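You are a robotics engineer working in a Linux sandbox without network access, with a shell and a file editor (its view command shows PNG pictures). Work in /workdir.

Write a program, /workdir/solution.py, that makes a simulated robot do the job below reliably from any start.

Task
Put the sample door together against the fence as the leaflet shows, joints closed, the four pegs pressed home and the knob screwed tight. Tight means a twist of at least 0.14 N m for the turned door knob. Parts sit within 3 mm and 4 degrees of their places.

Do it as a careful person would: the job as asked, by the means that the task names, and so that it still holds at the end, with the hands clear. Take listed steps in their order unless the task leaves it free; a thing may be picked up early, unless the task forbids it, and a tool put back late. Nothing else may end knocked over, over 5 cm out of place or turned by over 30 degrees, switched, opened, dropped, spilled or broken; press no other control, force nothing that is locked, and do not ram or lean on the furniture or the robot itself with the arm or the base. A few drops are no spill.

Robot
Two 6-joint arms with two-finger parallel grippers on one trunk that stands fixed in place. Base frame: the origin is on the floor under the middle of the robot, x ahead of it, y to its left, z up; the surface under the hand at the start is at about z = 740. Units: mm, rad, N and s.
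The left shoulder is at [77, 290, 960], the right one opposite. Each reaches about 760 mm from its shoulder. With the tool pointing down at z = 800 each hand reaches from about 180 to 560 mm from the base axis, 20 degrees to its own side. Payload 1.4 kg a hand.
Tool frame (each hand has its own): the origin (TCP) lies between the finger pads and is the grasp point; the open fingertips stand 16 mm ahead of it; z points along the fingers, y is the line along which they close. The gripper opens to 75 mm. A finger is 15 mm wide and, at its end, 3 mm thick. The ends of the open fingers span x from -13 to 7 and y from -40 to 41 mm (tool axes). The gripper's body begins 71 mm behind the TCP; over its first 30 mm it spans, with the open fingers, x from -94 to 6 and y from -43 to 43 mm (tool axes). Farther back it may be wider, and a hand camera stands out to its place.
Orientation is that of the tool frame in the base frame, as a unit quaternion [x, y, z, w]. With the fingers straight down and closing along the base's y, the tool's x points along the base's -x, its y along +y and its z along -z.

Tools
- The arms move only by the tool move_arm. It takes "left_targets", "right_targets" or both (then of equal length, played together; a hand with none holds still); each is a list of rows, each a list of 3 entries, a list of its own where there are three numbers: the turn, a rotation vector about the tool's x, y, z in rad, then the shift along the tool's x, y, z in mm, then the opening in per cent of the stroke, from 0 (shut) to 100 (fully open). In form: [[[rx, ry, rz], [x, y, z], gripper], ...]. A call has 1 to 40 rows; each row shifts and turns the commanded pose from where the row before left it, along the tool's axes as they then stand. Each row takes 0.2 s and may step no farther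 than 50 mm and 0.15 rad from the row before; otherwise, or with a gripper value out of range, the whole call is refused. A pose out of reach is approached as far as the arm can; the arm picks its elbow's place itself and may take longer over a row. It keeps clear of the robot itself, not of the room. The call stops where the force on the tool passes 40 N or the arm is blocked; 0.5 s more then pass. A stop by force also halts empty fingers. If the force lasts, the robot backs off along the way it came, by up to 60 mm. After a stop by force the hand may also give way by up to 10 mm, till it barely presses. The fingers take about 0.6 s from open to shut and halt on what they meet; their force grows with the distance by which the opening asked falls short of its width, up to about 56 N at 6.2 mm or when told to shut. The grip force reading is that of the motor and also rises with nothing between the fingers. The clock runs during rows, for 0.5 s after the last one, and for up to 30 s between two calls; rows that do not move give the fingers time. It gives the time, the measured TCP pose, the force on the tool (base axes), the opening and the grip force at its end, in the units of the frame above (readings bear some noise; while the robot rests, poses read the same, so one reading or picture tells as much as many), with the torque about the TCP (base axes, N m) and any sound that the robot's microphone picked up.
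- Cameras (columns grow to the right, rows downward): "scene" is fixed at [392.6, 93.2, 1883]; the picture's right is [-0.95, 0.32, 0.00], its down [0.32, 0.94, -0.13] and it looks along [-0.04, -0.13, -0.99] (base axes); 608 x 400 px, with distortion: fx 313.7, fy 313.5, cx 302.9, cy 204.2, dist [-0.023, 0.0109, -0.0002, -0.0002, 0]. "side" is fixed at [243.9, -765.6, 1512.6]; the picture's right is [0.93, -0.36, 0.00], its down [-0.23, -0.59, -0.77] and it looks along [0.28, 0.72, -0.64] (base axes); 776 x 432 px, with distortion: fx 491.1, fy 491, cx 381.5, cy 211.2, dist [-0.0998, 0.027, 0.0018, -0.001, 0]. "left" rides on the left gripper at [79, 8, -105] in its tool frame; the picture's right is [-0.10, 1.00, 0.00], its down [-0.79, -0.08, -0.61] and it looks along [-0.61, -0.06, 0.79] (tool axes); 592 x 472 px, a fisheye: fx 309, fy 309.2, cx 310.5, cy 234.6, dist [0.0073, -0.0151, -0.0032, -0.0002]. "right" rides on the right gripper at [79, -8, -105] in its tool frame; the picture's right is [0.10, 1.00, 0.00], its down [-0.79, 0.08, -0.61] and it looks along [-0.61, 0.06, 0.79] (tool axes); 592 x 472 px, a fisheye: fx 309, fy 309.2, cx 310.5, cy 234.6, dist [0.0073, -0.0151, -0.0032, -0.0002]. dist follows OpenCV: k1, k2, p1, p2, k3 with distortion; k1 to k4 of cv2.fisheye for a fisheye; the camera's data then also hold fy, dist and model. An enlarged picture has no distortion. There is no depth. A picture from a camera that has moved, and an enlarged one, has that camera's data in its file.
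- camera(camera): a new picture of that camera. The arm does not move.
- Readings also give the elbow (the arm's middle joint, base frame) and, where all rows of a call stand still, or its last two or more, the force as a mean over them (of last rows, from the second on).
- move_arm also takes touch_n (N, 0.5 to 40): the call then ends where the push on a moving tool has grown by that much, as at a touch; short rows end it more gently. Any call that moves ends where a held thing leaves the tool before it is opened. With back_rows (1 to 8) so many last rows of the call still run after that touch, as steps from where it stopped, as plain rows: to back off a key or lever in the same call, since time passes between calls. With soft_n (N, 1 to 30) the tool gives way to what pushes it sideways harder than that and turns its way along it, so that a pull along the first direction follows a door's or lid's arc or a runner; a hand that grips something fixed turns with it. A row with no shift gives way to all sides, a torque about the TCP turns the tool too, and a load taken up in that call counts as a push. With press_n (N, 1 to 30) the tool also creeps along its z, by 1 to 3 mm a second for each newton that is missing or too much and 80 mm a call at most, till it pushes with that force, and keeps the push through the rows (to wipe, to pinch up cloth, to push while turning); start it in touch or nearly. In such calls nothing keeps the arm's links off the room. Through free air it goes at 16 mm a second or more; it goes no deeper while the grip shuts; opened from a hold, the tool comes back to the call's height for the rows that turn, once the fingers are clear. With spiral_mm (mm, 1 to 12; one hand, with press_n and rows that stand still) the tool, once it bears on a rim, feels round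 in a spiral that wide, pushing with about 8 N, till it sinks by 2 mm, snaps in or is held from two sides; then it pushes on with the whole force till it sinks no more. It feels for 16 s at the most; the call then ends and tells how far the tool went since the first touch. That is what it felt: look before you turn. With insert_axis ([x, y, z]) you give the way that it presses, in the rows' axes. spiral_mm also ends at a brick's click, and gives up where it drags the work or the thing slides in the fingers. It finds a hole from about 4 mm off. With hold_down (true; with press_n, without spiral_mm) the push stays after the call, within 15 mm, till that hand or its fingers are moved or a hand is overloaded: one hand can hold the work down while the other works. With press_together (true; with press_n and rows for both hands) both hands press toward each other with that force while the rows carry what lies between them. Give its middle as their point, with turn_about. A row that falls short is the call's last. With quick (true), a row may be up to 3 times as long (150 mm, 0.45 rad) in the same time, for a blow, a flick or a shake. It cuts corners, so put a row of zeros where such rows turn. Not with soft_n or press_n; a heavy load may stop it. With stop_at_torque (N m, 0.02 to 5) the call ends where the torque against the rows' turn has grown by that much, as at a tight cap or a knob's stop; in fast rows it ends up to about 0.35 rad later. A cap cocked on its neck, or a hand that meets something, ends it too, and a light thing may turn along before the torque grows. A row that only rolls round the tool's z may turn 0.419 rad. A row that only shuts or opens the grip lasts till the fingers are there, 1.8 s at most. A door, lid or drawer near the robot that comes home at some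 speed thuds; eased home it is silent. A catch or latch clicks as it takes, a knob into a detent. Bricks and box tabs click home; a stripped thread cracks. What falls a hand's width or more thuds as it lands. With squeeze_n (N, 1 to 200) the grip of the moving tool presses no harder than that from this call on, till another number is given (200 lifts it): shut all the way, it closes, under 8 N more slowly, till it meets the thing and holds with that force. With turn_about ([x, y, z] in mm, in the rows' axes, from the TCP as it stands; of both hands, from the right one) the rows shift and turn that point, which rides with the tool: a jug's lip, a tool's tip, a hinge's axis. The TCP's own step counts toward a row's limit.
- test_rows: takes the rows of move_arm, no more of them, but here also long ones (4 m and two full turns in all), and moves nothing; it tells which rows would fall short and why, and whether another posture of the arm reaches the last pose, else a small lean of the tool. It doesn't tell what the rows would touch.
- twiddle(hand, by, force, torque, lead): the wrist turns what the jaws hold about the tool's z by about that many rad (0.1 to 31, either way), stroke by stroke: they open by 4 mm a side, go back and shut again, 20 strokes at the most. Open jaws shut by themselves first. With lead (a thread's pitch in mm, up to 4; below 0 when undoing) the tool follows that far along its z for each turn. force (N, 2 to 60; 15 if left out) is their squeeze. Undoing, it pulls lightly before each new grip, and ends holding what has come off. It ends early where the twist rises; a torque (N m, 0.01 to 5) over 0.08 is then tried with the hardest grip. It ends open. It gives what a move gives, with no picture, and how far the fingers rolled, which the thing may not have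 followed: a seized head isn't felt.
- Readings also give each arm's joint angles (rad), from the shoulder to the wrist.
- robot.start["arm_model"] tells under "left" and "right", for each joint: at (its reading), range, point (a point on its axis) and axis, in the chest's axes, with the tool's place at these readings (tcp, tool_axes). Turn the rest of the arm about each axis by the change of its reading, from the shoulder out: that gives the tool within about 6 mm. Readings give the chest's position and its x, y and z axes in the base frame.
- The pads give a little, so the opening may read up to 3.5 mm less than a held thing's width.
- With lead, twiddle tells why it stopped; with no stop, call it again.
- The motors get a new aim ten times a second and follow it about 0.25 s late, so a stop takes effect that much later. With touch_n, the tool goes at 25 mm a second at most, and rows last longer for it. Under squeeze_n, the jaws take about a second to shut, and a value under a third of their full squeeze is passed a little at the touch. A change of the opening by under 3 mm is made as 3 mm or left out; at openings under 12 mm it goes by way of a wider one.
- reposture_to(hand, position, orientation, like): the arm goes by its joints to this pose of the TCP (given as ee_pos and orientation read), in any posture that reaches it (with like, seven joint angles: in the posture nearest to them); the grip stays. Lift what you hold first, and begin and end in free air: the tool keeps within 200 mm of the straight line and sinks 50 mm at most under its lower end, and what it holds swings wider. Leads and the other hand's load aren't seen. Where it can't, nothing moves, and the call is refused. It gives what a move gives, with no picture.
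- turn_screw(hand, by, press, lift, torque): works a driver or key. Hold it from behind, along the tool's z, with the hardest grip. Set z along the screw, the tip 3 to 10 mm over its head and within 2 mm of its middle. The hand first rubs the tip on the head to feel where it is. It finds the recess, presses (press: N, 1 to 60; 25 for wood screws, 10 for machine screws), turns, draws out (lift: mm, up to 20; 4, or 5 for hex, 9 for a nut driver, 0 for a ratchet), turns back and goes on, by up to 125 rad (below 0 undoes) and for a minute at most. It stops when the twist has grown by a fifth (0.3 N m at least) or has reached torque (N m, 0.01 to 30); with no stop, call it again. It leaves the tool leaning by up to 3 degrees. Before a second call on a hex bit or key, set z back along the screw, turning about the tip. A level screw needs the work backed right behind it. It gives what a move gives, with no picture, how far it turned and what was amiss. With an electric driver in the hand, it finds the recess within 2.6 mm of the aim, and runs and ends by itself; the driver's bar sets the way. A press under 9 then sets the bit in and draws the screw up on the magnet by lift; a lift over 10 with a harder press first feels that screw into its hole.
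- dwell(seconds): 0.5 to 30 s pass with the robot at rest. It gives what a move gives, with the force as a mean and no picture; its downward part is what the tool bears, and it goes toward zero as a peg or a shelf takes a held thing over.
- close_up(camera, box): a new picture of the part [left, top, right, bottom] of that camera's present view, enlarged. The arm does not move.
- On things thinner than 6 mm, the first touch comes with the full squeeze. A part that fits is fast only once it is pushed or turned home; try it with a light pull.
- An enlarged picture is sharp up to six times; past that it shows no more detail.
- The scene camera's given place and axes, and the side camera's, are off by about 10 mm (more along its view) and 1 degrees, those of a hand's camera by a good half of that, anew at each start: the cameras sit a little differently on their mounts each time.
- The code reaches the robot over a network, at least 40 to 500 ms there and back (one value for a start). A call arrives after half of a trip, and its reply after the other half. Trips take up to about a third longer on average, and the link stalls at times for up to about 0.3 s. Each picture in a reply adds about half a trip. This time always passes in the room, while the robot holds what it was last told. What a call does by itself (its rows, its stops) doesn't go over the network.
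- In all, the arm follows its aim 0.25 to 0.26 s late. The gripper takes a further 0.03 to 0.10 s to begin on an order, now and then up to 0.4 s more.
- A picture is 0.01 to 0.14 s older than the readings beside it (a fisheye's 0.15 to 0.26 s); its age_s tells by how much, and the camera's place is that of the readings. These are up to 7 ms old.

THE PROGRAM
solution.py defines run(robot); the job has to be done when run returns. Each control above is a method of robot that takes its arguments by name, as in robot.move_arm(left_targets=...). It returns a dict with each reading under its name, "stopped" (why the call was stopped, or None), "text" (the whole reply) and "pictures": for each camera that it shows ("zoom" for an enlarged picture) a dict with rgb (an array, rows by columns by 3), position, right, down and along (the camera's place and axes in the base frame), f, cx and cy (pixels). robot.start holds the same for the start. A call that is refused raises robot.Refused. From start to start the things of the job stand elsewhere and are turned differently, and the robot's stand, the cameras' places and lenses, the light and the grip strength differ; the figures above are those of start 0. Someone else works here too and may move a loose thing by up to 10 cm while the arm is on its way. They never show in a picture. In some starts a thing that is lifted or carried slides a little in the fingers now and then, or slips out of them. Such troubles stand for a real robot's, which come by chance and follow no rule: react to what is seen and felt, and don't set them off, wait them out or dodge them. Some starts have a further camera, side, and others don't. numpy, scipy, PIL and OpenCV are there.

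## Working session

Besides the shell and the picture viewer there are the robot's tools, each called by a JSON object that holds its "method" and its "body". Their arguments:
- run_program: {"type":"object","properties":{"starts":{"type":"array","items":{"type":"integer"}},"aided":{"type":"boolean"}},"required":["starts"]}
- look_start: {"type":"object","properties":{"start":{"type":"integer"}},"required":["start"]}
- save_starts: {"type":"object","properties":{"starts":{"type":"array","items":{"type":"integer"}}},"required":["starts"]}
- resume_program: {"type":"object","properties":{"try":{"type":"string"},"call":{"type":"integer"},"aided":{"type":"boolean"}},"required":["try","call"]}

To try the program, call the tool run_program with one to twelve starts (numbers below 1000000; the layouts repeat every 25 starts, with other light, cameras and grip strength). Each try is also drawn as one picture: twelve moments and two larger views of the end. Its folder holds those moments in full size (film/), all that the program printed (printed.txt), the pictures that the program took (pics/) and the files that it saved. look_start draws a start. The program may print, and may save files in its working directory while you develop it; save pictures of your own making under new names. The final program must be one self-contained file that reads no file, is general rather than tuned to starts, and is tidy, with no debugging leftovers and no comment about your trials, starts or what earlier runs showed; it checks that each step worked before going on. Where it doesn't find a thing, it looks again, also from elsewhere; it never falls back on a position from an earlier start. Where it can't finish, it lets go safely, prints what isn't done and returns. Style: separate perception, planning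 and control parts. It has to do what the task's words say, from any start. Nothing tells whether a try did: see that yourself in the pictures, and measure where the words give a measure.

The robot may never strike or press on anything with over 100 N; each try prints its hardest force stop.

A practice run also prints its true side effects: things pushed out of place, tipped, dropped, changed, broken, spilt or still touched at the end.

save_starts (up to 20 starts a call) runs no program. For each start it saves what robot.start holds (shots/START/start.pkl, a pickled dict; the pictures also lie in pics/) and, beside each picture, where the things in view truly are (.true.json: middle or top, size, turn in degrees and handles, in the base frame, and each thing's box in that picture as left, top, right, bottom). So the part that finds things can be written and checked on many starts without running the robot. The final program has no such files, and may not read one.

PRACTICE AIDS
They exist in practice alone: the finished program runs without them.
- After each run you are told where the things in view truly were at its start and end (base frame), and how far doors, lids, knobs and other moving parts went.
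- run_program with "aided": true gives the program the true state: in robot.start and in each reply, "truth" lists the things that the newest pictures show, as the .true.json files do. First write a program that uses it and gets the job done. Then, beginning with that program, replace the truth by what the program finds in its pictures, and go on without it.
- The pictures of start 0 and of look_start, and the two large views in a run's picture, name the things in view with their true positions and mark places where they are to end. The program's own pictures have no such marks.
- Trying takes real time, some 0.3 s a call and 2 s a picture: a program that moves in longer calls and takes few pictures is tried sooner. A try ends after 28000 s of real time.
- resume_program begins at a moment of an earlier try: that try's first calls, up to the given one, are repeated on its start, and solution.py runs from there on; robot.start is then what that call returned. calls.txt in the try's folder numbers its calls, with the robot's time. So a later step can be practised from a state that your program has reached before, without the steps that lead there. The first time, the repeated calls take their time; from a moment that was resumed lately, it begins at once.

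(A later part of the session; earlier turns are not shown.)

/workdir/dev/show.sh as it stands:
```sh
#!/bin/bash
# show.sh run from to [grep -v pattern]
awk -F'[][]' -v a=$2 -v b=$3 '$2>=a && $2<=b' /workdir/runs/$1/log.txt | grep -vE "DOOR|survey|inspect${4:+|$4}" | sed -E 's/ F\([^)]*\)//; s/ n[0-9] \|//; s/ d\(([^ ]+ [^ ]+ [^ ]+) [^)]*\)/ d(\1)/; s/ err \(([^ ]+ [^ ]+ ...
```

{"method": "run_program", "body": {"starts": [601,604,605,607,609,610,612,614,617,619,620,622], "aided": true}}

```text
start 601: the program ran to its end; ended at 2137 s after 1017 calls; force stops 1, the hardest at 40 N; side effects: none; picture: runs/050_start601/film.png
truly, at the start (base frame, mm): tongued stile middle [344.0, -275.0, 771.0], turned 90.0 degrees; tenoned rail middle [500.0, -185.0, 766.0], turned -90.0 degrees; tenoned rail middle [500.0, -260.0, 766.0], turned -90.0 degrees; tongued board middle [288.0, 405.0, 755.0], turned 83.0 degrees; tongued board middle [424.0, 325.0, 766.0], turned -90.0 degrees; tongued board middle [498.0, 325.0, 766.0], turned -90.0 degrees; tongued board middle [572.0, 325.0, 766.0], turned -90.0 degrees; walnut peg middle [465.0, -355.0, 776.0], turned 0.0 degrees; walnut peg middle [503.0, -355.0, 776.0], turned 0.0 degrees; walnut peg middle [541.0, -355.0, 776.0], turned 0.0 degrees; walnut peg middle [579.0, -355.0, 776.0], turned 0.0 degrees; turned door knob middle [447.0, -310.0, 771.0], turned 170.0 degrees; sample door kit board middle [460.0, 20.0, 755.0], turned -90.0 degrees; grooved stile middle [572.0, 20.0, 766.0], turned -90.0 degrees
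truly, at the end (base frame, mm): tongued stile middle [392.0, 20.0, 771.0], turned 90.0 degrees; tenoned rail middle [481.0, 131.0, 766.0], turned 90.0 degrees; tenoned rail middle [481.0, -91.0, 766.0], turned -90.0 degrees; tongued board middle [465.0, 21.0, 766.0], turned -90.0 degrees; tongued board middle [537.0, 20.0, 766.0], turned -90.0 degrees; tongued board middle [501.0, 20.0, 766.0], turned -90.0 degrees; tongued board middle [429.0, 21.0, 766.0], turned -90.0 degrees; walnut peg middle [567.0, -91.0, 777.0], turned 31.0 degrees; walnut peg middle [567.0, 129.0, 777.0], turned 51.0 degrees; walnut peg middle [396.0, -90.0, 777.0], turned 40.0 degrees; walnut peg middle [396.0, 130.0, 777.0], turned 50.0 degrees; turned door knob middle [390.0, 20.0, 789.0], turned -115.0 degrees
truly, parts that move: brown carton left wall turns from 90 (shut) to 0 (open) degrees: 2 at the start, 2 to 2 on the way, 2 at the end; brown carton left bottom flap turns from 90 (shut) to 0 (open) degrees: 0 at the start, 0 to 0 on the way, 0 at the end
While laying board 2: the left arm stopped short: stopped in row 6 (left hand): the held thing left the tool; the commanded pose is now the measured one.
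While laying board 2: the left arm stopped short: stopped in row 6 (left hand): the held thing left the tool; the commanded pose is now the measured one.
While laying board 3: the left arm stopped short: stopped in row 1 (left hand): the force on the tool passed its limit at 40 N (the readings are from after the stop); the commanded pose is now the measured one.
While pressing peg 4 home: injected: the held thing left the tool.
While screwing the knob tight: the knob has gone from under the hand.
While screwing the knob tight: injected: the held thing left the tool.
While screwing the knob tight: injected: the held thing left the tool.
While clearing the knob out of the way: injected: the held thing left the tool.
The door is finished.
real 2873 s, cpu 263 s, looks 210

start 604: the program ran to its end; ended at 1946 s after 1002 calls; force stops 0; side effects: none; picture: runs/050_start604/film.png
truly, at the start (base frame, mm): tongued stile middle [387.0, -305.0, 771.0], turned 86.0 degrees; tenoned rail middle [550.0, -185.0, 766.0], turned -90.0 degrees; tenoned rail middle [563.0, -274.0, 766.0], turned -106.0 degrees; tongued board middle [400.0, 325.0, 766.0], turned -90.0 degrees; tongued board middle [474.0, 325.0, 766.0], turned -90.0 degrees; tongued board middle [548.0, 325.0, 766.0], turned -90.0 degrees; tongued board middle [622.0, 325.0, 766.0], turned -90.0 degrees; walnut peg middle [515.0, -355.0, 776.0], turned 0.0 degrees; walnut peg middle [553.0, -355.0, 776.0], turned 0.0 degrees; walnut peg middle [591.0, -355.0, 776.0], turned 0.0 degrees; walnut peg middle [629.0, -355.0, 776.0], turned 0.0 degrees; turned door knob middle [481.0, -354.0, 771.0], turned -86.0 degrees; sample door kit board middle [510.0, 20.0, 755.0], turned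 -90.0 degrees; grooved stile middle [622.0, 20.0, 766.0], turned -90.0 degrees
truly, at the end (base frame, mm): tongued stile middle [443.0, 19.0, 771.0], turned 90.0 degrees; tenoned rail middle [531.0, -92.0, 766.0], turned -90.0 degrees; tenoned rail middle [531.0, 130.0, 766.0], turned 90.0 degrees; tongued board middle [588.0, 19.0, 766.0], turned -90.0 degrees; tongued board middle [552.0, 19.0, 766.0], turned -90.0 degrees; tongued board middle [516.0, 19.0, 766.0], turned -90.0 degrees; tongued board middle [480.0, 19.0, 766.0], turned -90.0 degrees; walnut peg middle [446.0, 129.0, 777.0], turned -40.0 degrees; walnut peg middle [446.0, -91.0, 777.0], turned 40.0 degrees; walnut peg middle [617.0, 129.0, 777.0], turned 40.0 degrees; turned door knob middle [440.0, 19.0, 789.0], turned 71.0 degrees
While pressing peg 1 home: injected: the held thing left the tool.
While pressing peg 1 home: injected: the held thing left the tool.
While pressing peg 2 home: injected: the held thing left the tool.
While pressing peg 4 home: the peg isn't where it was.
While pressing peg 4 home: injected: the held thing left the tool.
The door is finished.
real 2766 s, cpu 366 s, looks 224

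start 605: the program ran to its end; ended at 656 s after 141 calls; force stops 0; side effects: none; picture: runs/050_start605/film.png
truly, at the start (base frame, mm): tongued stile middle [344.0, -425.0, 771.0], turned 90.0 degrees; tenoned rail middle [500.0, -335.0, 766.0], turned -90.0 degrees; tenoned rail middle [604.0, -425.0, 766.0], turned 106.0 degrees; tongued board middle [314.0, 223.0, 766.0], turned -75.0 degrees; tongued board middle [424.0, 175.0, 766.0], turned -90.0 degrees; tongued board middle [490.0, 156.0, 766.0], turned -93.0 degrees; tongued board middle [572.0, 175.0, 766.0], turned -90.0 degrees; walnut peg middle [465.0, -505.0, 776.0], turned 0.0 degrees; walnut peg middle [503.0, -505.0, 776.0], turned 0.0 degrees; walnut peg middle [541.0, -505.0, 776.0], turned 0.0 degrees; walnut peg middle [579.0, -505.0, 776.0], turned 0.0 degrees; turned door knob middle [429.0, -444.0, 771.0], turned -123.0 degrees; sample door kit board middle [460.0, -130.0, 755.0], turned -90.0 degrees; grooved stile middle [572.0, -130.0, 766.0], turned -90.0 degrees
truly, at the end (base frame, mm): tongued stile middle [406.0, -187.0, 771.0], turned 141.0 degrees; tenoned rail middle [500.0, -335.0, 766.0], turned -90.0 degrees; tenoned rail middle [604.0, -425.0, 766.0], turned 106.0 degrees; tongued board middle [314.0, 223.0, 766.0], turned -74.0 degrees; tongued board middle [424.0, 175.0, 766.0], turned -90.0 degrees; tongued board middle [490.0, 156.0, 766.0], turned -93.0 degrees; tongued board middle [572.0, 175.0, 766.0], turned -90.0 degrees; walnut peg middle [465.0, -505.0, 776.0], turned 0.0 degrees; walnut peg middle [503.0, -505.0, 776.0], turned 0.0 degrees; walnut peg middle [541.0, -505.0, 776.0], turned 0.0 degrees; walnut peg middle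 [579.0, -505.0, 776.0], turned 0.0 degrees; turned door knob middle [429.0, -444.0, 771.0], turned -123.0 degrees
While clearing the tongued stile out of the way: injected: the held thing left the tool.
While bringing the frame back to the fence: the kit doesn't show as expected in the right camera.
While clearing the tongued stile out of the way: the kit doesn't show as expected in the right camera.
While clearing the grooved stile out of the way: the kit doesn't show as expected in the right camera.
While clearing the tongued stile out of the way: the kit doesn't show as expected in the right camera.
While clearing the tongued stile out of the way: the kit doesn't show as expected in the right camera.
While clearing the tongued stile out of the way: the kit doesn't show as expected in the right camera.
While clearing the tongued stile out of the way: the kit doesn't show as expected in the right camera.
While clearing the tongued stile out of the way: the kit doesn't show as expected in the right camera.
While clearing the tongued stile out of the way: the kit doesn't show as expected in the right camera.
While clearing the tongued stile out of the way: the kit doesn't show as expected in the right camera.
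Not done: clearing the tongued stile out of the way and the steps after it.
real 1176 s, cpu 521 s, looks 12

start 607: the program ran to its end; ended at 1499 s after 755 calls; force stops 0; side effects: none; picture: runs/050_start607/film.png
truly, at the start (base frame, mm): tongued stile middle [394.0, -375.0, 771.0], turned 90.0 degrees; tenoned rail middle [550.0, -285.0, 766.0], turned -90.0 degrees; tenoned rail middle [550.0, -360.0, 766.0], turned -90.0 degrees; tongued board middle [370.0, 223.0, 766.0], turned -107.0 degrees; tongued board middle [474.0, 225.0, 766.0], turned -90.0 degrees; tongued board middle [548.0, 225.0, 766.0], turned -90.0 degrees; tongued board middle [622.0, 225.0, 766.0], turned -90.0 degrees; walnut peg middle [515.0, -455.0, 776.0], turned 0.0 degrees; walnut peg middle [553.0, -455.0, 776.0], turned 0.0 degrees; walnut peg middle [591.0, -455.0, 776.0], turned 0.0 degrees; walnut peg middle [629.0, -455.0, 776.0], turned 0.0 degrees; turned door knob middle [493.0, -492.0, 771.0], turned 75.0 degrees; sample door kit board middle [510.0, -80.0, 755.0], turned -90.0 degrees; grooved stile middle [622.0, -80.0, 766.0], turned -90.0 degrees
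truly, at the end (base frame, mm): tongued stile middle [443.0, -80.0, 771.0], turned 90.0 degrees; tenoned rail middle [531.0, 31.0, 766.0], turned 90.0 degrees; tenoned rail middle [531.0, -191.0, 766.0], turned -90.0 degrees; tongued board middle [588.0, -80.0, 766.0], turned -90.0 degrees; tongued board middle [552.0, -80.0, 766.0], turned -90.0 degrees; tongued board middle [516.0, -80.0, 766.0], turned -90.0 degrees; tongued board middle [480.0, -80.0, 766.0], turned -90.0 degrees; walnut peg middle [617.0, -190.0, 777.0], turned 30.0 degrees; walnut peg middle [446.0, 30.0, 777.0], turned 57.0 degrees; walnut peg middle [617.0, 30.0, 777.0], turned 46.0 degrees; walnut peg middle [446.0, -190.0, 777.0], turned 31.0 degrees; turned door knob middle [440.0, -80.0, 789.0], turned -86.0 degrees
truly, parts that move: brown carton left bottom flap turns from 90 (shut) to 0 (open) degrees: 0 at the start, 0 to 0 on the way, 0 at the end
While pressing peg 2 home: injected: the held thing left the tool.
While pressing peg 4 home: the peg isn't where it was.
The door is finished.
real 2233 s, cpu 237 s, looks 164

start 609: the program ran to its end; ended at 2375 s after 1116 calls; force stops 0; side effects: none; picture: runs/050_start609/film.png
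truly, at the start (base frame, mm): tongued stile middle [394.0, -325.0, 771.0], turned 90.0 degrees; tenoned rail middle [550.0, -235.0, 766.0], turned -90.0 degrees; tenoned rail middle [550.0, -310.0, 766.0], turned -90.0 degrees; tongued board middle [400.0, 275.0, 766.0], turned -90.0 degrees; tongued board middle [474.0, 275.0, 766.0], turned -90.0 degrees; tongued board middle [560.0, 277.0, 766.0], turned 95.0 degrees; tongued board middle [622.0, 275.0, 766.0], turned -90.0 degrees; walnut peg middle [515.0, -405.0, 776.0], turned 0.0 degrees; walnut peg middle [553.0, -405.0, 776.0], turned 0.0 degrees; walnut peg middle [591.0, -405.0, 776.0], turned 0.0 degrees; walnut peg middle [629.0, -405.0, 776.0], turned 0.0 degrees; turned door knob middle [457.0, -381.0, 771.0], turned 119.0 degrees; sample door kit board middle [510.0, -30.0, 755.0], turned -90.0 degrees; grooved stile middle [622.0, -30.0, 766.0], turned -90.0 degrees
truly, at the end (base frame, mm): tongued stile middle [443.0, -30.0, 771.0], turned 90.0 degrees; tenoned rail middle [531.0, 82.0, 766.0], turned 90.0 degrees; tenoned rail middle [531.0, -140.0, 766.0], turned -90.0 degrees; tongued board middle [588.0, -28.0, 766.0], turned -90.0 degrees; tongued board middle [552.0, -29.0, 766.0], turned -90.0 degrees; tongued board middle [516.0, -29.0, 766.0], turned -90.0 degrees; tongued board middle [480.0, -29.0, 766.0], turned -90.0 degrees; walnut peg middle [617.0, -139.0, 777.0], turned 29.0 degrees; walnut peg middle [446.0, -140.0, 777.0], turned 50.0 degrees; walnut peg middle [617.0, 81.0, 777.0], turned 116.0 degrees; walnut peg middle [446.0, 80.0, 777.0], turned 75.0 degrees; turned door knob middle [440.0, -30.0, 789.0], turned -87.0 degrees
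While laying the left rail: injected: the held thing left the tool.
While pressing peg 2 home: injected: the held thing left the tool.
While pressing peg 2 home: injected: the held thing left the tool.
While pressing peg 2 home: injected: the held thing left the tool.
While pressing peg 2 home: the peg isn't where it was.
While pressing peg 4 home: no hand can take the peg.
While screwing the knob tight: the frame isn't where it was.
While pushing the tongued stile home: the frame isn't where it was.
While squaring the door: the frame isn't where it was.
While screwing the knob tight: the right arm stopped short: stopped in row 25 (right hand): the held thing left the tool; the commanded pose is now the measured one.
The door is finished.
real 3284 s, cpu 499 s, looks 227

start 610: the program ran to its end; ended at 274 s after 102 calls; force stops 0; side effects: none; picture: runs/050_start610/film.png
truly, at the start (base frame, mm): tongued stile middle [389.0, -381.0, 771.0], turned 88.0 degrees; tenoned rail middle [550.0, -235.0, 766.0], turned -90.0 degrees; tenoned rail middle [550.0, -310.0, 766.0], turned -90.0 degrees; tongued board middle [400.0, 275.0, 766.0], turned -90.0 degrees; tongued board middle [474.0, 275.0, 766.0], turned -90.0 degrees; tongued board middle [548.0, 275.0, 766.0], turned -90.0 degrees; tongued board middle [622.0, 275.0, 766.0], turned -90.0 degrees; walnut peg middle [515.0, -405.0, 776.0], turned 0.0 degrees; walnut peg middle [553.0, -405.0, 776.0], turned 0.0 degrees; walnut peg middle [591.0, -405.0, 776.0], turned 0.0 degrees; walnut peg middle [629.0, -405.0, 776.0], turned 0.0 degrees; turned door knob middle [468.0, -443.0, 771.0], turned -87.0 degrees; sample door kit board middle [510.0, -30.0, 755.0], turned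 -90.0 degrees; grooved stile middle [622.0, -30.0, 766.0], turned -90.0 degrees
truly, at the end (base frame, mm): tongued stile middle [389.0, -381.0, 771.0], turned 88.0 degrees; tenoned rail middle [550.0, -235.0, 766.0], turned -90.0 degrees; tenoned rail middle [531.0, -244.0, 784.0], turned -90.0 degrees; tongued board middle [400.0, 275.0, 766.0], turned -90.0 degrees; tongued board middle [474.0, 275.0, 766.0], turned -90.0 degrees; tongued board middle [548.0, 275.0, 766.0], turned -90.0 degrees; tongued board middle [622.0, 275.0, 766.0], turned -90.0 degrees; walnut peg middle [515.0, -405.0, 776.0], turned 0.0 degrees; walnut peg middle [553.0, -405.0, 776.0], turned 0.0 degrees; walnut peg middle [591.0, -405.0, 776.0], turned 0.0 degrees; walnut peg middle [629.0, -405.0, 776.0], turned 0.0 degrees; turned door knob middle [468.0, -443.0, 771.0], turned -87.0 degrees
While laying the right rail: injected: the held thing left the tool.
While laying the right rail: the rail isn't where it was.
While laying the right rail: the rail isn't where it was.
While laying the right rail: the rail isn't where it was.
While laying the right rail: the rail isn't where it was.
While laying the right rail: the rail isn't where it was.
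While laying the right rail: the rail isn't where it was.
While laying the right rail: the rail isn't where it was.
While laying the right rail: the rail isn't where it was.
Not done: laying the right rail and the steps after it.
real 410 s, cpu 90 s, looks 14

start 612: the program ran to its end; ended at 1942 s after 1042 calls; force stops 0; side effects: none; picture: runs/050_start612/film.png
truly, at the start (base frame, mm): tongued stile middle [348.0, -283.0, 767.0], turned -79.0 degrees; tenoned rail middle [550.0, -135.0, 766.0], turned -90.0 degrees; tenoned rail middle [550.0, -210.0, 766.0], turned -90.0 degrees; tongued board middle [400.0, 375.0, 766.0], turned -90.0 degrees; tongued board middle [453.0, 413.0, 766.0], turned -90.0 degrees; tongued board middle [548.0, 375.0, 766.0], turned -90.0 degrees; tongued board middle [622.0, 375.0, 766.0], turned -90.0 degrees; walnut peg middle [515.0, -305.0, 776.0], turned 0.0 degrees; walnut peg middle [553.0, -305.0, 776.0], turned 0.0 degrees; walnut peg middle [591.0, -305.0, 776.0], turned 0.0 degrees; walnut peg middle [629.0, -305.0, 776.0], turned 0.0 degrees; turned door knob middle [483.0, -267.0, 771.0], turned -60.0 degrees; sample door kit board middle [510.0, 70.0, 755.0], turned -90.0 degrees; grooved stile middle [622.0, 70.0, 766.0], turned -90.0 degrees
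truly, at the end (base frame, mm): tongued stile middle [442.0, 71.0, 771.0], turned 90.0 degrees; tenoned rail middle [531.0, 182.0, 766.0], turned 90.0 degrees; tenoned rail middle [531.0, -40.0, 766.0], turned -90.0 degrees; tongued board middle [587.0, 71.0, 766.0], turned -90.0 degrees; tongued board middle [551.0, 72.0, 766.0], turned -90.0 degrees; tongued board middle [515.0, 72.0, 766.0], turned -90.0 degrees; tongued board middle [479.0, 72.0, 766.0], turned -90.0 degrees; walnut peg middle [616.0, -39.0, 777.0], turned 28.0 degrees; walnut peg middle [445.0, -39.0, 777.0], turned -34.0 degrees; walnut peg middle [446.0, 181.0, 777.0], turned 100.0 degrees; walnut peg middle [616.0, 181.0, 777.0], turned 60.0 degrees; turned door knob middle [439.0, 71.0, 789.0], turned 119.0 degrees
While laying board 1: the left arm stopped short: stopped in row 14 (left hand): the held thing left the tool; the commanded pose is now the measured one.
While laying the tongued stile: injected: the held thing left the tool.
While pressing peg 2 home: injected: the held thing left the tool.
While pressing peg 2 home: injected: the held thing left the tool.
While pressing peg 3 home: injected: the held thing left the tool.
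While pressing peg 4 home: the peg isn't where it was.
The door is finished.
real 2664 s, cpu 272 s, looks 223

start 614: the program ran to its end; ended at 1132 s after 596 calls; force stops 0; side effects: none; picture: runs/050_start614/film.png
truly, at the start (base frame, mm): tongued stile middle [394.0, -325.0, 771.0], turned 90.0 degrees; tenoned rail middle [550.0, -235.0, 766.0], turned -90.0 degrees; tenoned rail middle [550.0, -310.0, 766.0], turned -90.0 degrees; tongued board middle [377.0, 203.0, 766.0], turned -111.0 degrees; tongued board middle [474.0, 275.0, 766.0], turned -90.0 degrees; tongued board middle [548.0, 275.0, 766.0], turned -90.0 degrees; tongued board middle [622.0, 275.0, 766.0], turned -90.0 degrees; walnut peg middle [515.0, -405.0, 776.0], turned 0.0 degrees; walnut peg middle [553.0, -405.0, 776.0], turned 0.0 degrees; walnut peg middle [591.0, -405.0, 776.0], turned 0.0 degrees; walnut peg middle [629.0, -405.0, 776.0], turned 0.0 degrees; turned door knob middle [460.0, -405.0, 771.0], turned 0.0 degrees; sample door kit board middle [510.0, -30.0, 755.0], turned -90.0 degrees; grooved stile middle [622.0, -30.0, 766.0], turned -90.0 degrees
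truly, at the end (base frame, mm): tongued stile middle [443.0, -29.0, 771.0], turned 90.0 degrees; tenoned rail middle [531.0, 82.0, 766.0], turned 90.0 degrees; tenoned rail middle [531.0, -141.0, 766.0], turned -90.0 degrees; tongued board middle [588.0, -30.0, 766.0], turned -90.0 degrees; tongued board middle [552.0, -30.0, 766.0], turned -90.0 degrees; tongued board middle [516.0, -30.0, 766.0], turned -90.0 degrees; tongued board middle [480.0, -29.0, 766.0], turned -90.0 degrees; walnut peg middle [617.0, -139.0, 777.0], turned 29.0 degrees; walnut peg middle [617.0, 81.0, 777.0], turned 110.0 degrees; walnut peg middle [453.0, -178.0, 761.0], turned 57.0 degrees; walnut peg middle [451.0, -146.0, 792.0], turned 31.0 degrees; turned door knob middle [460.0, -405.0, 771.0], turned 0.0 degrees
While pressing peg 3 home: injected: the held thing left the tool.
While pressing peg 3 home: injected: the held thing left the tool.
While pressing peg 3 home: the peg isn't where it was.
While pressing peg 3 home: no hand can take the peg.
While pressing peg 3 home: no hand can take the peg.
While pressing peg 3 home: no hand can take the peg.
While pressing peg 3 home: no hand can take the peg.
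While pressing peg 3 home: no hand can take the peg.
While pressing peg 3 home: no hand can take the peg.
Not done: pressing peg 3 home and the steps after it.
real 1730 s, cpu 205 s, looks 135

start 617: the program ran to its end; ended at 1858 s after 965 calls; force stops 0; side effects: none; picture: runs/050_start617/film.png
truly, at the start (base frame, mm): tongued stile middle [394.0, -375.0, 771.0], turned 90.0 degrees; tenoned rail middle [550.0, -285.0, 766.0], turned -90.0 degrees; tenoned rail middle [550.0, -360.0, 766.0], turned -90.0 degrees; tongued board middle [400.0, 225.0, 766.0], turned -90.0 degrees; tongued board middle [474.0, 225.0, 766.0], turned -90.0 degrees; tongued board middle [548.0, 225.0, 766.0], turned -90.0 degrees; tongued board middle [622.0, 225.0, 766.0], turned -90.0 degrees; walnut peg middle [515.0, -455.0, 776.0], turned 0.0 degrees; walnut peg middle [553.0, -455.0, 776.0], turned 0.0 degrees; walnut peg middle [591.0, -455.0, 776.0], turned 0.0 degrees; walnut peg middle [629.0, -455.0, 776.0], turned 0.0 degrees; turned door knob middle [475.0, -420.0, 771.0], turned 118.0 degrees; sample door kit board middle [510.0, -80.0, 755.0], turned -90.0 degrees; grooved stile middle [622.0, -80.0, 766.0], turned -90.0 degrees
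truly, at the end (base frame, mm): tongued stile middle [442.0, -77.0, 771.0], turned 90.0 degrees; tenoned rail middle [531.0, 33.0, 766.0], turned 89.0 degrees; tenoned rail middle [531.0, -190.0, 766.0], turned -91.0 degrees; tongued board middle [587.0, -79.0, 766.0], turned -90.0 degrees; tongued board middle [551.0, -78.0, 766.0], turned -90.0 degrees; tongued board middle [515.0, -78.0, 766.0], turned -90.0 degrees; tongued board middle [479.0, -78.0, 766.0], turned -90.0 degrees; walnut peg middle [617.0, -190.0, 777.0], turned 30.0 degrees; walnut peg middle [617.0, 30.0, 777.0], turned 48.0 degrees; walnut peg middle [446.0, 33.0, 777.0], turned 59.0 degrees; walnut peg middle [446.0, -187.0, 777.0], turned 32.0 degrees; turned door knob middle [440.0, -77.0, 789.0], turned -169.0 degrees
truly, parts that move: brown carton left bottom flap turns from 90 (shut) to 0 (open) degrees: 0 at the start, 0 to 0 on the way, 0 at the end; brown carton front bottom flap turns from 90 (shut) to 0 (open) degrees: 0 at the start, 0 to 0 on the way, 0 at the end
While laying board 1: the left arm stopped short: stopped in row 6 (left hand): the held thing left the tool; the commanded pose is now the measured one.
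While pressing peg 3 home: injected: the held thing left the tool.
While pressing peg 4 home: the peg isn't where it was.
While pressing peg 4 home: the peg isn't where it was.
While screwing the knob tight: injected: the held thing left the tool.
While screwing the knob tight: injected: the held thing left the tool.
While screwing the knob tight: injected: the held thing left the tool.
While screwing the knob tight: the knob hasn't come tight on its seat.
While squaring the door: no hand can push the tongued stile.
While squaring the door: no hand can push the tongued stile.
While squaring the door: no hand can push the tongued stile.
While squaring the door: no hand can push the tongued stile.
While squaring the door: no hand can push the tongued stile.
While squaring the door: no hand can push the tongued stile.
While squaring the door: no hand can push the tongued stile.
While squaring the door: no hand can push the tongued stile.
While squaring the door: no hand can push the tongued stile.
Not done: squaring the door and the steps after it.
real 2589 s, cpu 341 s, looks 202

start 619: the program ran to its end; ended at 2479 s after 1051 calls; force stops 0; side effects: none; picture: runs/050_start619/film.png
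truly, at the start (base frame, mm): tongued stile middle [366.0, -415.0, 771.0], turned 78.0 degrees; tenoned rail middle [550.0, -235.0, 766.0], turned -90.0 degrees; tenoned rail middle [548.0, -338.0, 766.0], turned 88.0 degrees; tongued board middle [400.0, 275.0, 766.0], turned -90.0 degrees; tongued board middle [474.0, 275.0, 766.0], turned -90.0 degrees; tongued board middle [548.0, 275.0, 766.0], turned -90.0 degrees; tongued board middle [622.0, 275.0, 766.0], turned -90.0 degrees; walnut peg middle [515.0, -405.0, 776.0], turned 0.0 degrees; walnut peg middle [553.0, -405.0, 776.0], turned 0.0 degrees; walnut peg middle [591.0, -405.0, 776.0], turned 0.0 degrees; walnut peg middle [629.0, -405.0, 776.0], turned 0.0 degrees; turned door knob middle [460.0, -405.0, 771.0], turned 0.0 degrees; sample door kit board middle [510.0, -30.0, 755.0], turned -90.0 degrees; grooved stile middle [622.0, -30.0, 766.0], turned -90.0 degrees
truly, at the end (base frame, mm): tongued stile middle [443.0, -31.0, 771.0], turned 90.0 degrees; tenoned rail middle [531.0, 80.0, 766.0], turned 90.0 degrees; tenoned rail middle [531.0, -142.0, 766.0], turned -90.0 degrees; tongued board middle [588.0, -30.0, 766.0], turned -90.0 degrees; tongued board middle [552.0, -30.0, 766.0], turned -90.0 degrees; tongued board middle [516.0, -30.0, 766.0], turned -90.0 degrees; tongued board middle [480.0, -30.0, 766.0], turned -90.0 degrees; walnut peg middle [617.0, 79.0, 777.0], turned 48.0 degrees; walnut peg middle [617.0, -141.0, 777.0], turned 29.0 degrees; walnut peg middle [446.0, -141.0, 777.0], turned 35.0 degrees; walnut peg middle [638.0, -147.0, 779.0], turned 100.0 degrees; turned door knob middle [460.0, -405.0, 771.0], turned 0.0 degrees
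truly, parts that move: brown carton left bottom flap turns from 90 (shut) to 0 (open) degrees: 0 at the start, 0 to 0 on the way, 0 at the end; brown carton front bottom flap turns from 90 (shut) to 0 (open) degrees: 0 at the start, 0 to 0 on the way, 0 at the end
While pressing peg 1 home: injected: the held thing left the tool.
While pressing peg 1 home: injected: the held thing left the tool.
While pressing peg 1 home: injected: the held thing left the tool.
While pressing peg 1 home: injected: the held thing left the tool.
While pressing peg 1 home: the right hand is held back by [-13.  -3.  -9.] mm.
While pressing peg 4 home: no loose peg is to be seen.
While pressing peg 4 home: the peg isn't where it was.
While pressing peg 4 home: no hand can take the peg.
While pressing peg 4 home: no hand can take the peg.
While pressing peg 4 home: no hand can take the peg.
While pressing peg 4 home: no hand can take the peg.
While pressing peg 4 home: no hand can take the peg.
While pressing peg 4 home: no hand can take the peg.
While pressing peg 4 home: no hand can take the peg.
Not done: pressing peg 4 home and the steps after it.
real 3296 s, cpu 856 s, looks 257

start 620: the program ran to its end; ended at 1166 s after 612 calls; force stops 0; side effects: none; picture: runs/050_start620/film.png
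truly, at the start (base frame, mm): tongued stile middle [344.0, -325.0, 771.0], turned 90.0 degrees; tenoned rail middle [500.0, -235.0, 766.0], turned -90.0 degrees; tenoned rail middle [500.0, -310.0, 766.0], turned -90.0 degrees; tongued board middle [350.0, 275.0, 766.0], turned -90.0 degrees; tongued board middle [424.0, 275.0, 766.0], turned -90.0 degrees; tongued board middle [498.0, 275.0, 766.0], turned -90.0 degrees; tongued board middle [572.0, 275.0, 766.0], turned -90.0 degrees; walnut peg middle [465.0, -405.0, 776.0], turned 0.0 degrees; walnut peg middle [503.0, -405.0, 776.0], turned 0.0 degrees; walnut peg middle [541.0, -405.0, 776.0], turned 0.0 degrees; walnut peg middle [579.0, -405.0, 776.0], turned 0.0 degrees; turned door knob middle [414.0, -421.0, 771.0], turned 41.0 degrees; sample door kit board middle [460.0, -30.0, 755.0], turned -90.0 degrees; grooved stile middle [572.0, -30.0, 766.0], turned -90.0 degrees
truly, at the end (base frame, mm): tongued stile middle [393.0, -30.0, 771.0], turned 90.0 degrees; tenoned rail middle [481.0, 81.0, 766.0], turned 90.0 degrees; tenoned rail middle [481.0, -141.0, 766.0], turned -90.0 degrees; tongued board middle [538.0, -29.0, 766.0], turned -90.0 degrees; tongued board middle [502.0, -30.0, 766.0], turned -90.0 degrees; tongued board middle [466.0, -30.0, 766.0], turned -90.0 degrees; tongued board middle [430.0, -30.0, 766.0], turned -90.0 degrees; walnut peg middle [502.0, -308.0, 774.0], turned 12.0 degrees; walnut peg middle [567.0, -140.0, 777.0], turned 31.0 degrees; walnut peg middle [546.0, -354.0, 774.0], turned 6.0 degrees; walnut peg middle [559.0, -219.0, 761.0], turned 50.0 degrees; turned door knob middle [414.0, -421.0, 771.0], turned 41.0 degrees
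While pressing peg 1 home: injected: the held thing left the tool.
While pressing peg 2 home: injected: the held thing left the tool.
While pressing peg 2 home: injected: the held thing left the tool.
While pressing peg 2 home: the kit doesn't show as expected in the right camera.
While pressing peg 2 home: the kit doesn't show as expected in the right camera.
While pressing peg 2 home: the kit doesn't show as expected in the right camera.
While pressing peg 2 home: the kit doesn't show as expected in the right camera.
While pressing peg 2 home: the kit doesn't show as expected in the right camera.
While pressing peg 2 home: the kit doesn't show as expected in the right camera.
While pressing peg 2 home: the kit doesn't show as expected in the right camera.
Not done: pressing peg 2 home and the steps after it.
real 1751 s, cpu 187 s, looks 128

start 622: the program ran to its end; ended at 1960 s after 1010 calls; force stops 0; side effects: none; picture: runs/050_start622/film.png
truly, at the start (base frame, mm): tongued stile middle [394.0, -275.0, 771.0], turned 90.0 degrees; tenoned rail middle [550.0, -185.0, 766.0], turned -90.0 degrees; tenoned rail middle [553.0, -293.0, 766.0], turned -85.0 degrees; tongued board middle [368.0, 268.0, 766.0], turned 119.0 degrees; tongued board middle [474.0, 325.0, 766.0], turned -90.0 degrees; tongued board middle [548.0, 325.0, 766.0], turned -90.0 degrees; tongued board middle [622.0, 325.0, 766.0], turned -90.0 degrees; walnut peg middle [515.0, -355.0, 776.0], turned 0.0 degrees; walnut peg middle [553.0, -355.0, 776.0], turned 0.0 degrees; walnut peg middle [591.0, -355.0, 776.0], turned 0.0 degrees; walnut peg middle [629.0, -355.0, 776.0], turned 0.0 degrees; turned door knob middle [460.0, -355.0, 771.0], turned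 0.0 degrees; sample door kit board middle [510.0, 20.0, 755.0], turned -90.0 degrees; grooved stile middle [622.0, 20.0, 766.0], turned -90.0 degrees
truly, at the end (base frame, mm): tongued stile middle [442.0, 18.0, 771.0], turned 90.0 degrees; tenoned rail middle [531.0, 131.0, 766.0], turned 91.0 degrees; tenoned rail middle [531.0, -92.0, 766.0], turned -89.0 degrees; tongued board middle [515.0, 20.0, 766.0], turned -90.0 degrees; tongued board middle [587.0, 20.0, 766.0], turned -90.0 degrees; tongued board middle [551.0, 20.0, 766.0], turned -90.0 degrees; tongued board middle [479.0, 19.0, 766.0], turned -90.0 degrees; walnut peg middle [616.0, -90.0, 777.0], turned 32.0 degrees; walnut peg middle [446.0, -92.0, 777.0], turned 68.0 degrees; walnut peg middle [446.0, 128.0, 777.0], turned 36.0 degrees; walnut peg middle [617.0, 130.0, 777.0], turned -55.0 degrees; turned door knob middle [440.0, 18.0, 789.0], turned -104.0 degrees
While laying board 2: the left arm stopped short: stopped in row 1 (left hand): the held thing left the tool; the commanded pose is now the measured one.
While pressing peg 2 home: injected: the held thing left the tool.
While pressing peg 2 home: injected: the held thing left the tool.
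While pressing peg 2 home: injected: the held thing left the tool.
While screwing the knob tight: injected: the held thing left the tool.
The door is finished.
real 2764 s, cpu 266 s, looks 230
```

```bash
cd /workdir; W=220 dev/show.sh 050_start605 0 75; grep survey runs/050_start605/log.txt | head -4 | cut -c1-700
```

```text
[1] swing l (-306.5 536.7 227.8 60.2 2.4) e(1 3.3 -4.1)
[2] swing r (-306.4 -476.7 227.8 -60.2 2.4) e(0.1 0.2 -3.2)
[6] fetch tongued stile right grip (2.5 0 19 90 0) open 59 final False
[7] swing r (-44.7 -90 147.2 0 17.2) e(3 -1.6 10.7)
[8] look #1 r (-20.7 -98.1 142.4 2.8 14.2) sh 0.51/1607 d(27 -9.7 5.9) n1 LOW board(28 347)0.24/114
[9] swing r (-91.2 -133 117 68.8 11.5) e(0.5 -0.5 0.1)
[10] look #2 r (-88.1 -131.3 112.8 68.1 11.2) sh 0.69/926 d(3.6 1.1 -4) n1
[11] swing r (-24.7 -250 107.2 0 17.2) e(-1.7 -0.2 -0.5)
[12] look #3 r (-19.4 -242.2 105.9 0.3 16.5) sh 0.52/1489 d(3.6 7.6 -1.8) n1
[12] fetch tongued stile right grip (2.5 2.9 20.3 -90 20) open 59 final False
[13] swing r (-117.1 -244.5 67.3 -89.5 20) e(0 -0.9 -0.6)
[14] look #4 r (-113.9 -243.2 65.6 -89.2 20.3) sh 0.45/995 d(3.2 0.4 -2.3) tongued (-119.9 -251.4 0 -0.1 0) 0.58/304 T(1.4 -43.6 -0.5 0 0) LOW rail(36 -158)0.17/118
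[16] line (-117.4 -248.5 42.3 -90.1 20) e(0.4 1.4 -1.9)
[17] look #5 r (-118 -249.9 43.5 -90.1 20.6) sh 0.48/923 d(-0.3 0 -0.6) tongued (-119.9 -251.6 0 0 0) 0.57/304 T(1.4 -43.4 -0.5 0 0)
[18] line (-117.4 -248.7 20.3 -90 20) e(0.7 0.7 -0.8)
[20] look #6 r (-117.7 -249.3 20.8 -90.3 20.2) sh 0.49/415 d(0 0.2 -0.1) tongued (-120.1 -251.7 0 0 0.4) 0.54/257 T(0.7 -43.3 0.5 0 0)
[20] pick tongued stile opening 42.5 force 52.7
[21] line (-117.7 -249.3 40.8 -90.3 20.2) e(2.6 -0.8 2.8) load (-122.9 -250.9 17.3 0 0.1)
[22] line (-120.3 -248.6 70.9 -90.3 20.2) e(2.5 -0.1 3.1) load (-125.6 -250.7 47 -0.3 0.7)
[23] look #7 r (-123.7 -248.1 67.2 -90.5 19.8) sh 0.41/501 d(-0.8 0.4 -0.6) tongued (-126.5 -250.4 46.4 -0.2 0.8) 0.39/256 T(0.8 -44.4 -0.9 0 1)
[24] DROP tongued stile (-58.8 -10.8 46.8 50.4 0.8)
[26] swing TROUBLE injected: the held thing left the tool
[29] swing r (-280.9 -318.1 231.6 -59.7 1.6) e(0 -0.6 -0.4)
[33] release rail 1 left
[33] release rail 1 left
[33] release board 1 left
[33] release board 1 left
[33] release board 1 left
[33] release knob 1 left
[37] release rail 1 left
[37] release board 1 left
[37] release board 1 left
[37] release knob 1 left
[37] slide (-151.1 0.3 0 45.2 0) (1, 0) -110 (-10.3 21.2 0 -10.4 0)
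[38] swing r (27.4 24.1 85.3 45.2 22) e(-0.7 -0.3 -0.4)
[39] look TROUBLE the kit doesn't show as expected in the right camera
[42] swing r (-281 -317.9 231.7 -59.7 1.6) e(-0.5 0.1 -0.4)
[46] release tongued stile 1 left
[46] release board 1 left
[46] release board 1 left
[46] release board 1 left
[46] release knob 1 left
[46] release peg 1 left
[46] fetch tongued stile right grip (2.5 0 19 -90 0) open 59 final False
[47] swing r (-55.7 -88.9 66 -39.6 0) e(0.7 -1.9 -1)
[48] look TROUBLE the kit doesn't show as expected in the right camera
[51] swing r (-281 -317.9 231.7 -59.5 1.6) e(0.5 3.4 -3.5)
[55] release grooved stile 0 left
[55] release tongued stile 0 left
[55] release rail 0 left
[55] release board 0 left
[55] release board 0 left
[55] release knob 0 left
[55] fetch grooved stile right grip (1.8 0.8 18.8 -90.4 11.5) open 54 final False
[56] swing r (1.2 -99.9 74.8 -5.1 11.5) e(2.2 -1.3 0)
[57] look TROUBLE the kit doesn't show as expected in the right camera
[60] swing r (-281 -317.9 231.7 -59.6 1.6) e(-1.2 1.1 -0.4)
[64] release grooved stile 0 left
[64] release tongued stile 0 left
[64] release board 0 left
[64] release board 0 left
[64] release board 0 left
[64] fetch tongued stile right grip (2.5 0 19 -90 0) open 59 final False
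[65] swing r (-55.7 -89.9 66 -39.5 0) e(0.3 -0.9 -0.4)
[66] look TROUBLE the kit doesn't show as expected in the right camera
[69] swing r (-281.1 -317.9 231.7 -59.5 1.6) e(3 1.1 0.4)
[73] release tongued stile 0 left
[73] release rail 0 left
[73] release board 0 left
[73] release board 0 left
[73] release board 0 left
[73] release knob 0 left
[73] fetch tongued stile right grip (1.2 0.1 20.8 90.8 8) open 59 final False
[74] swing r (19.7 -103.4 99.1 -10.8 8) e(0.2 -2.9 0.3)
[75] look TROUBLE the kit doesn't show as expected in the right camera
[6] survey tongued(-119.9 -246.5 -0.0 -0.0 0.0) rail(151.7 -256.4 -2.8 -165.0 3.8) rail(42.7 -158.6 4.6 0.5 6.4) board(-147.8 417.5 7.7 15.8 7.2) board(34.8 347.7 -0.0 -3.1 0.0) board(-35.0 374.4 0.0 -0.0 0.0) knob(-27.7 -271.6 -0.0 -0.0 0.0) grooved(112.0 0.0 0.0 0.0 0.0)
[33] survey grooved(-54.6 -87.4 0.0 50.5 0.0) rail(46.9 -254.1 0.0 -0.3 0.0) board(129.8 289.2 0.0 0.0 0.0) board(-138.3 341.3 -0.6 -164.2 28.6) knob(-23.4 -370.5 -0.0 0.0 0.0)
[37] survey grooved(-72.2 79.8 0.0 45.2 0.0) tongued(39.0 -99.2 15.3 -98.6 10.5) board(-6.6 454.3 1.9 -6.4 18.3) board(63.9 426.0 3.1 -10.5 18.1) board(158.0 442.2 -4.2 173.7 9.7) knob(-63.4 -215.1 -0.0 0.0 0.0) peg(-229.1 310.3 -13.0 -98.0 90.0)
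[46] survey grooved(32.4 -255.3 0.0 -89.9 0.0) tongued(-57.3 -90.8 0.0 50.4 0.0) rail(180.3 -350.5 -0.2 -169.8 13.9) board(129.9 288.8 -0.0 -0.2 0.0) board(-139.1 340.9 1.0 -164.4 27.2) knob(-22.6 -371.0 -0.0 -0.0 0.0)
```

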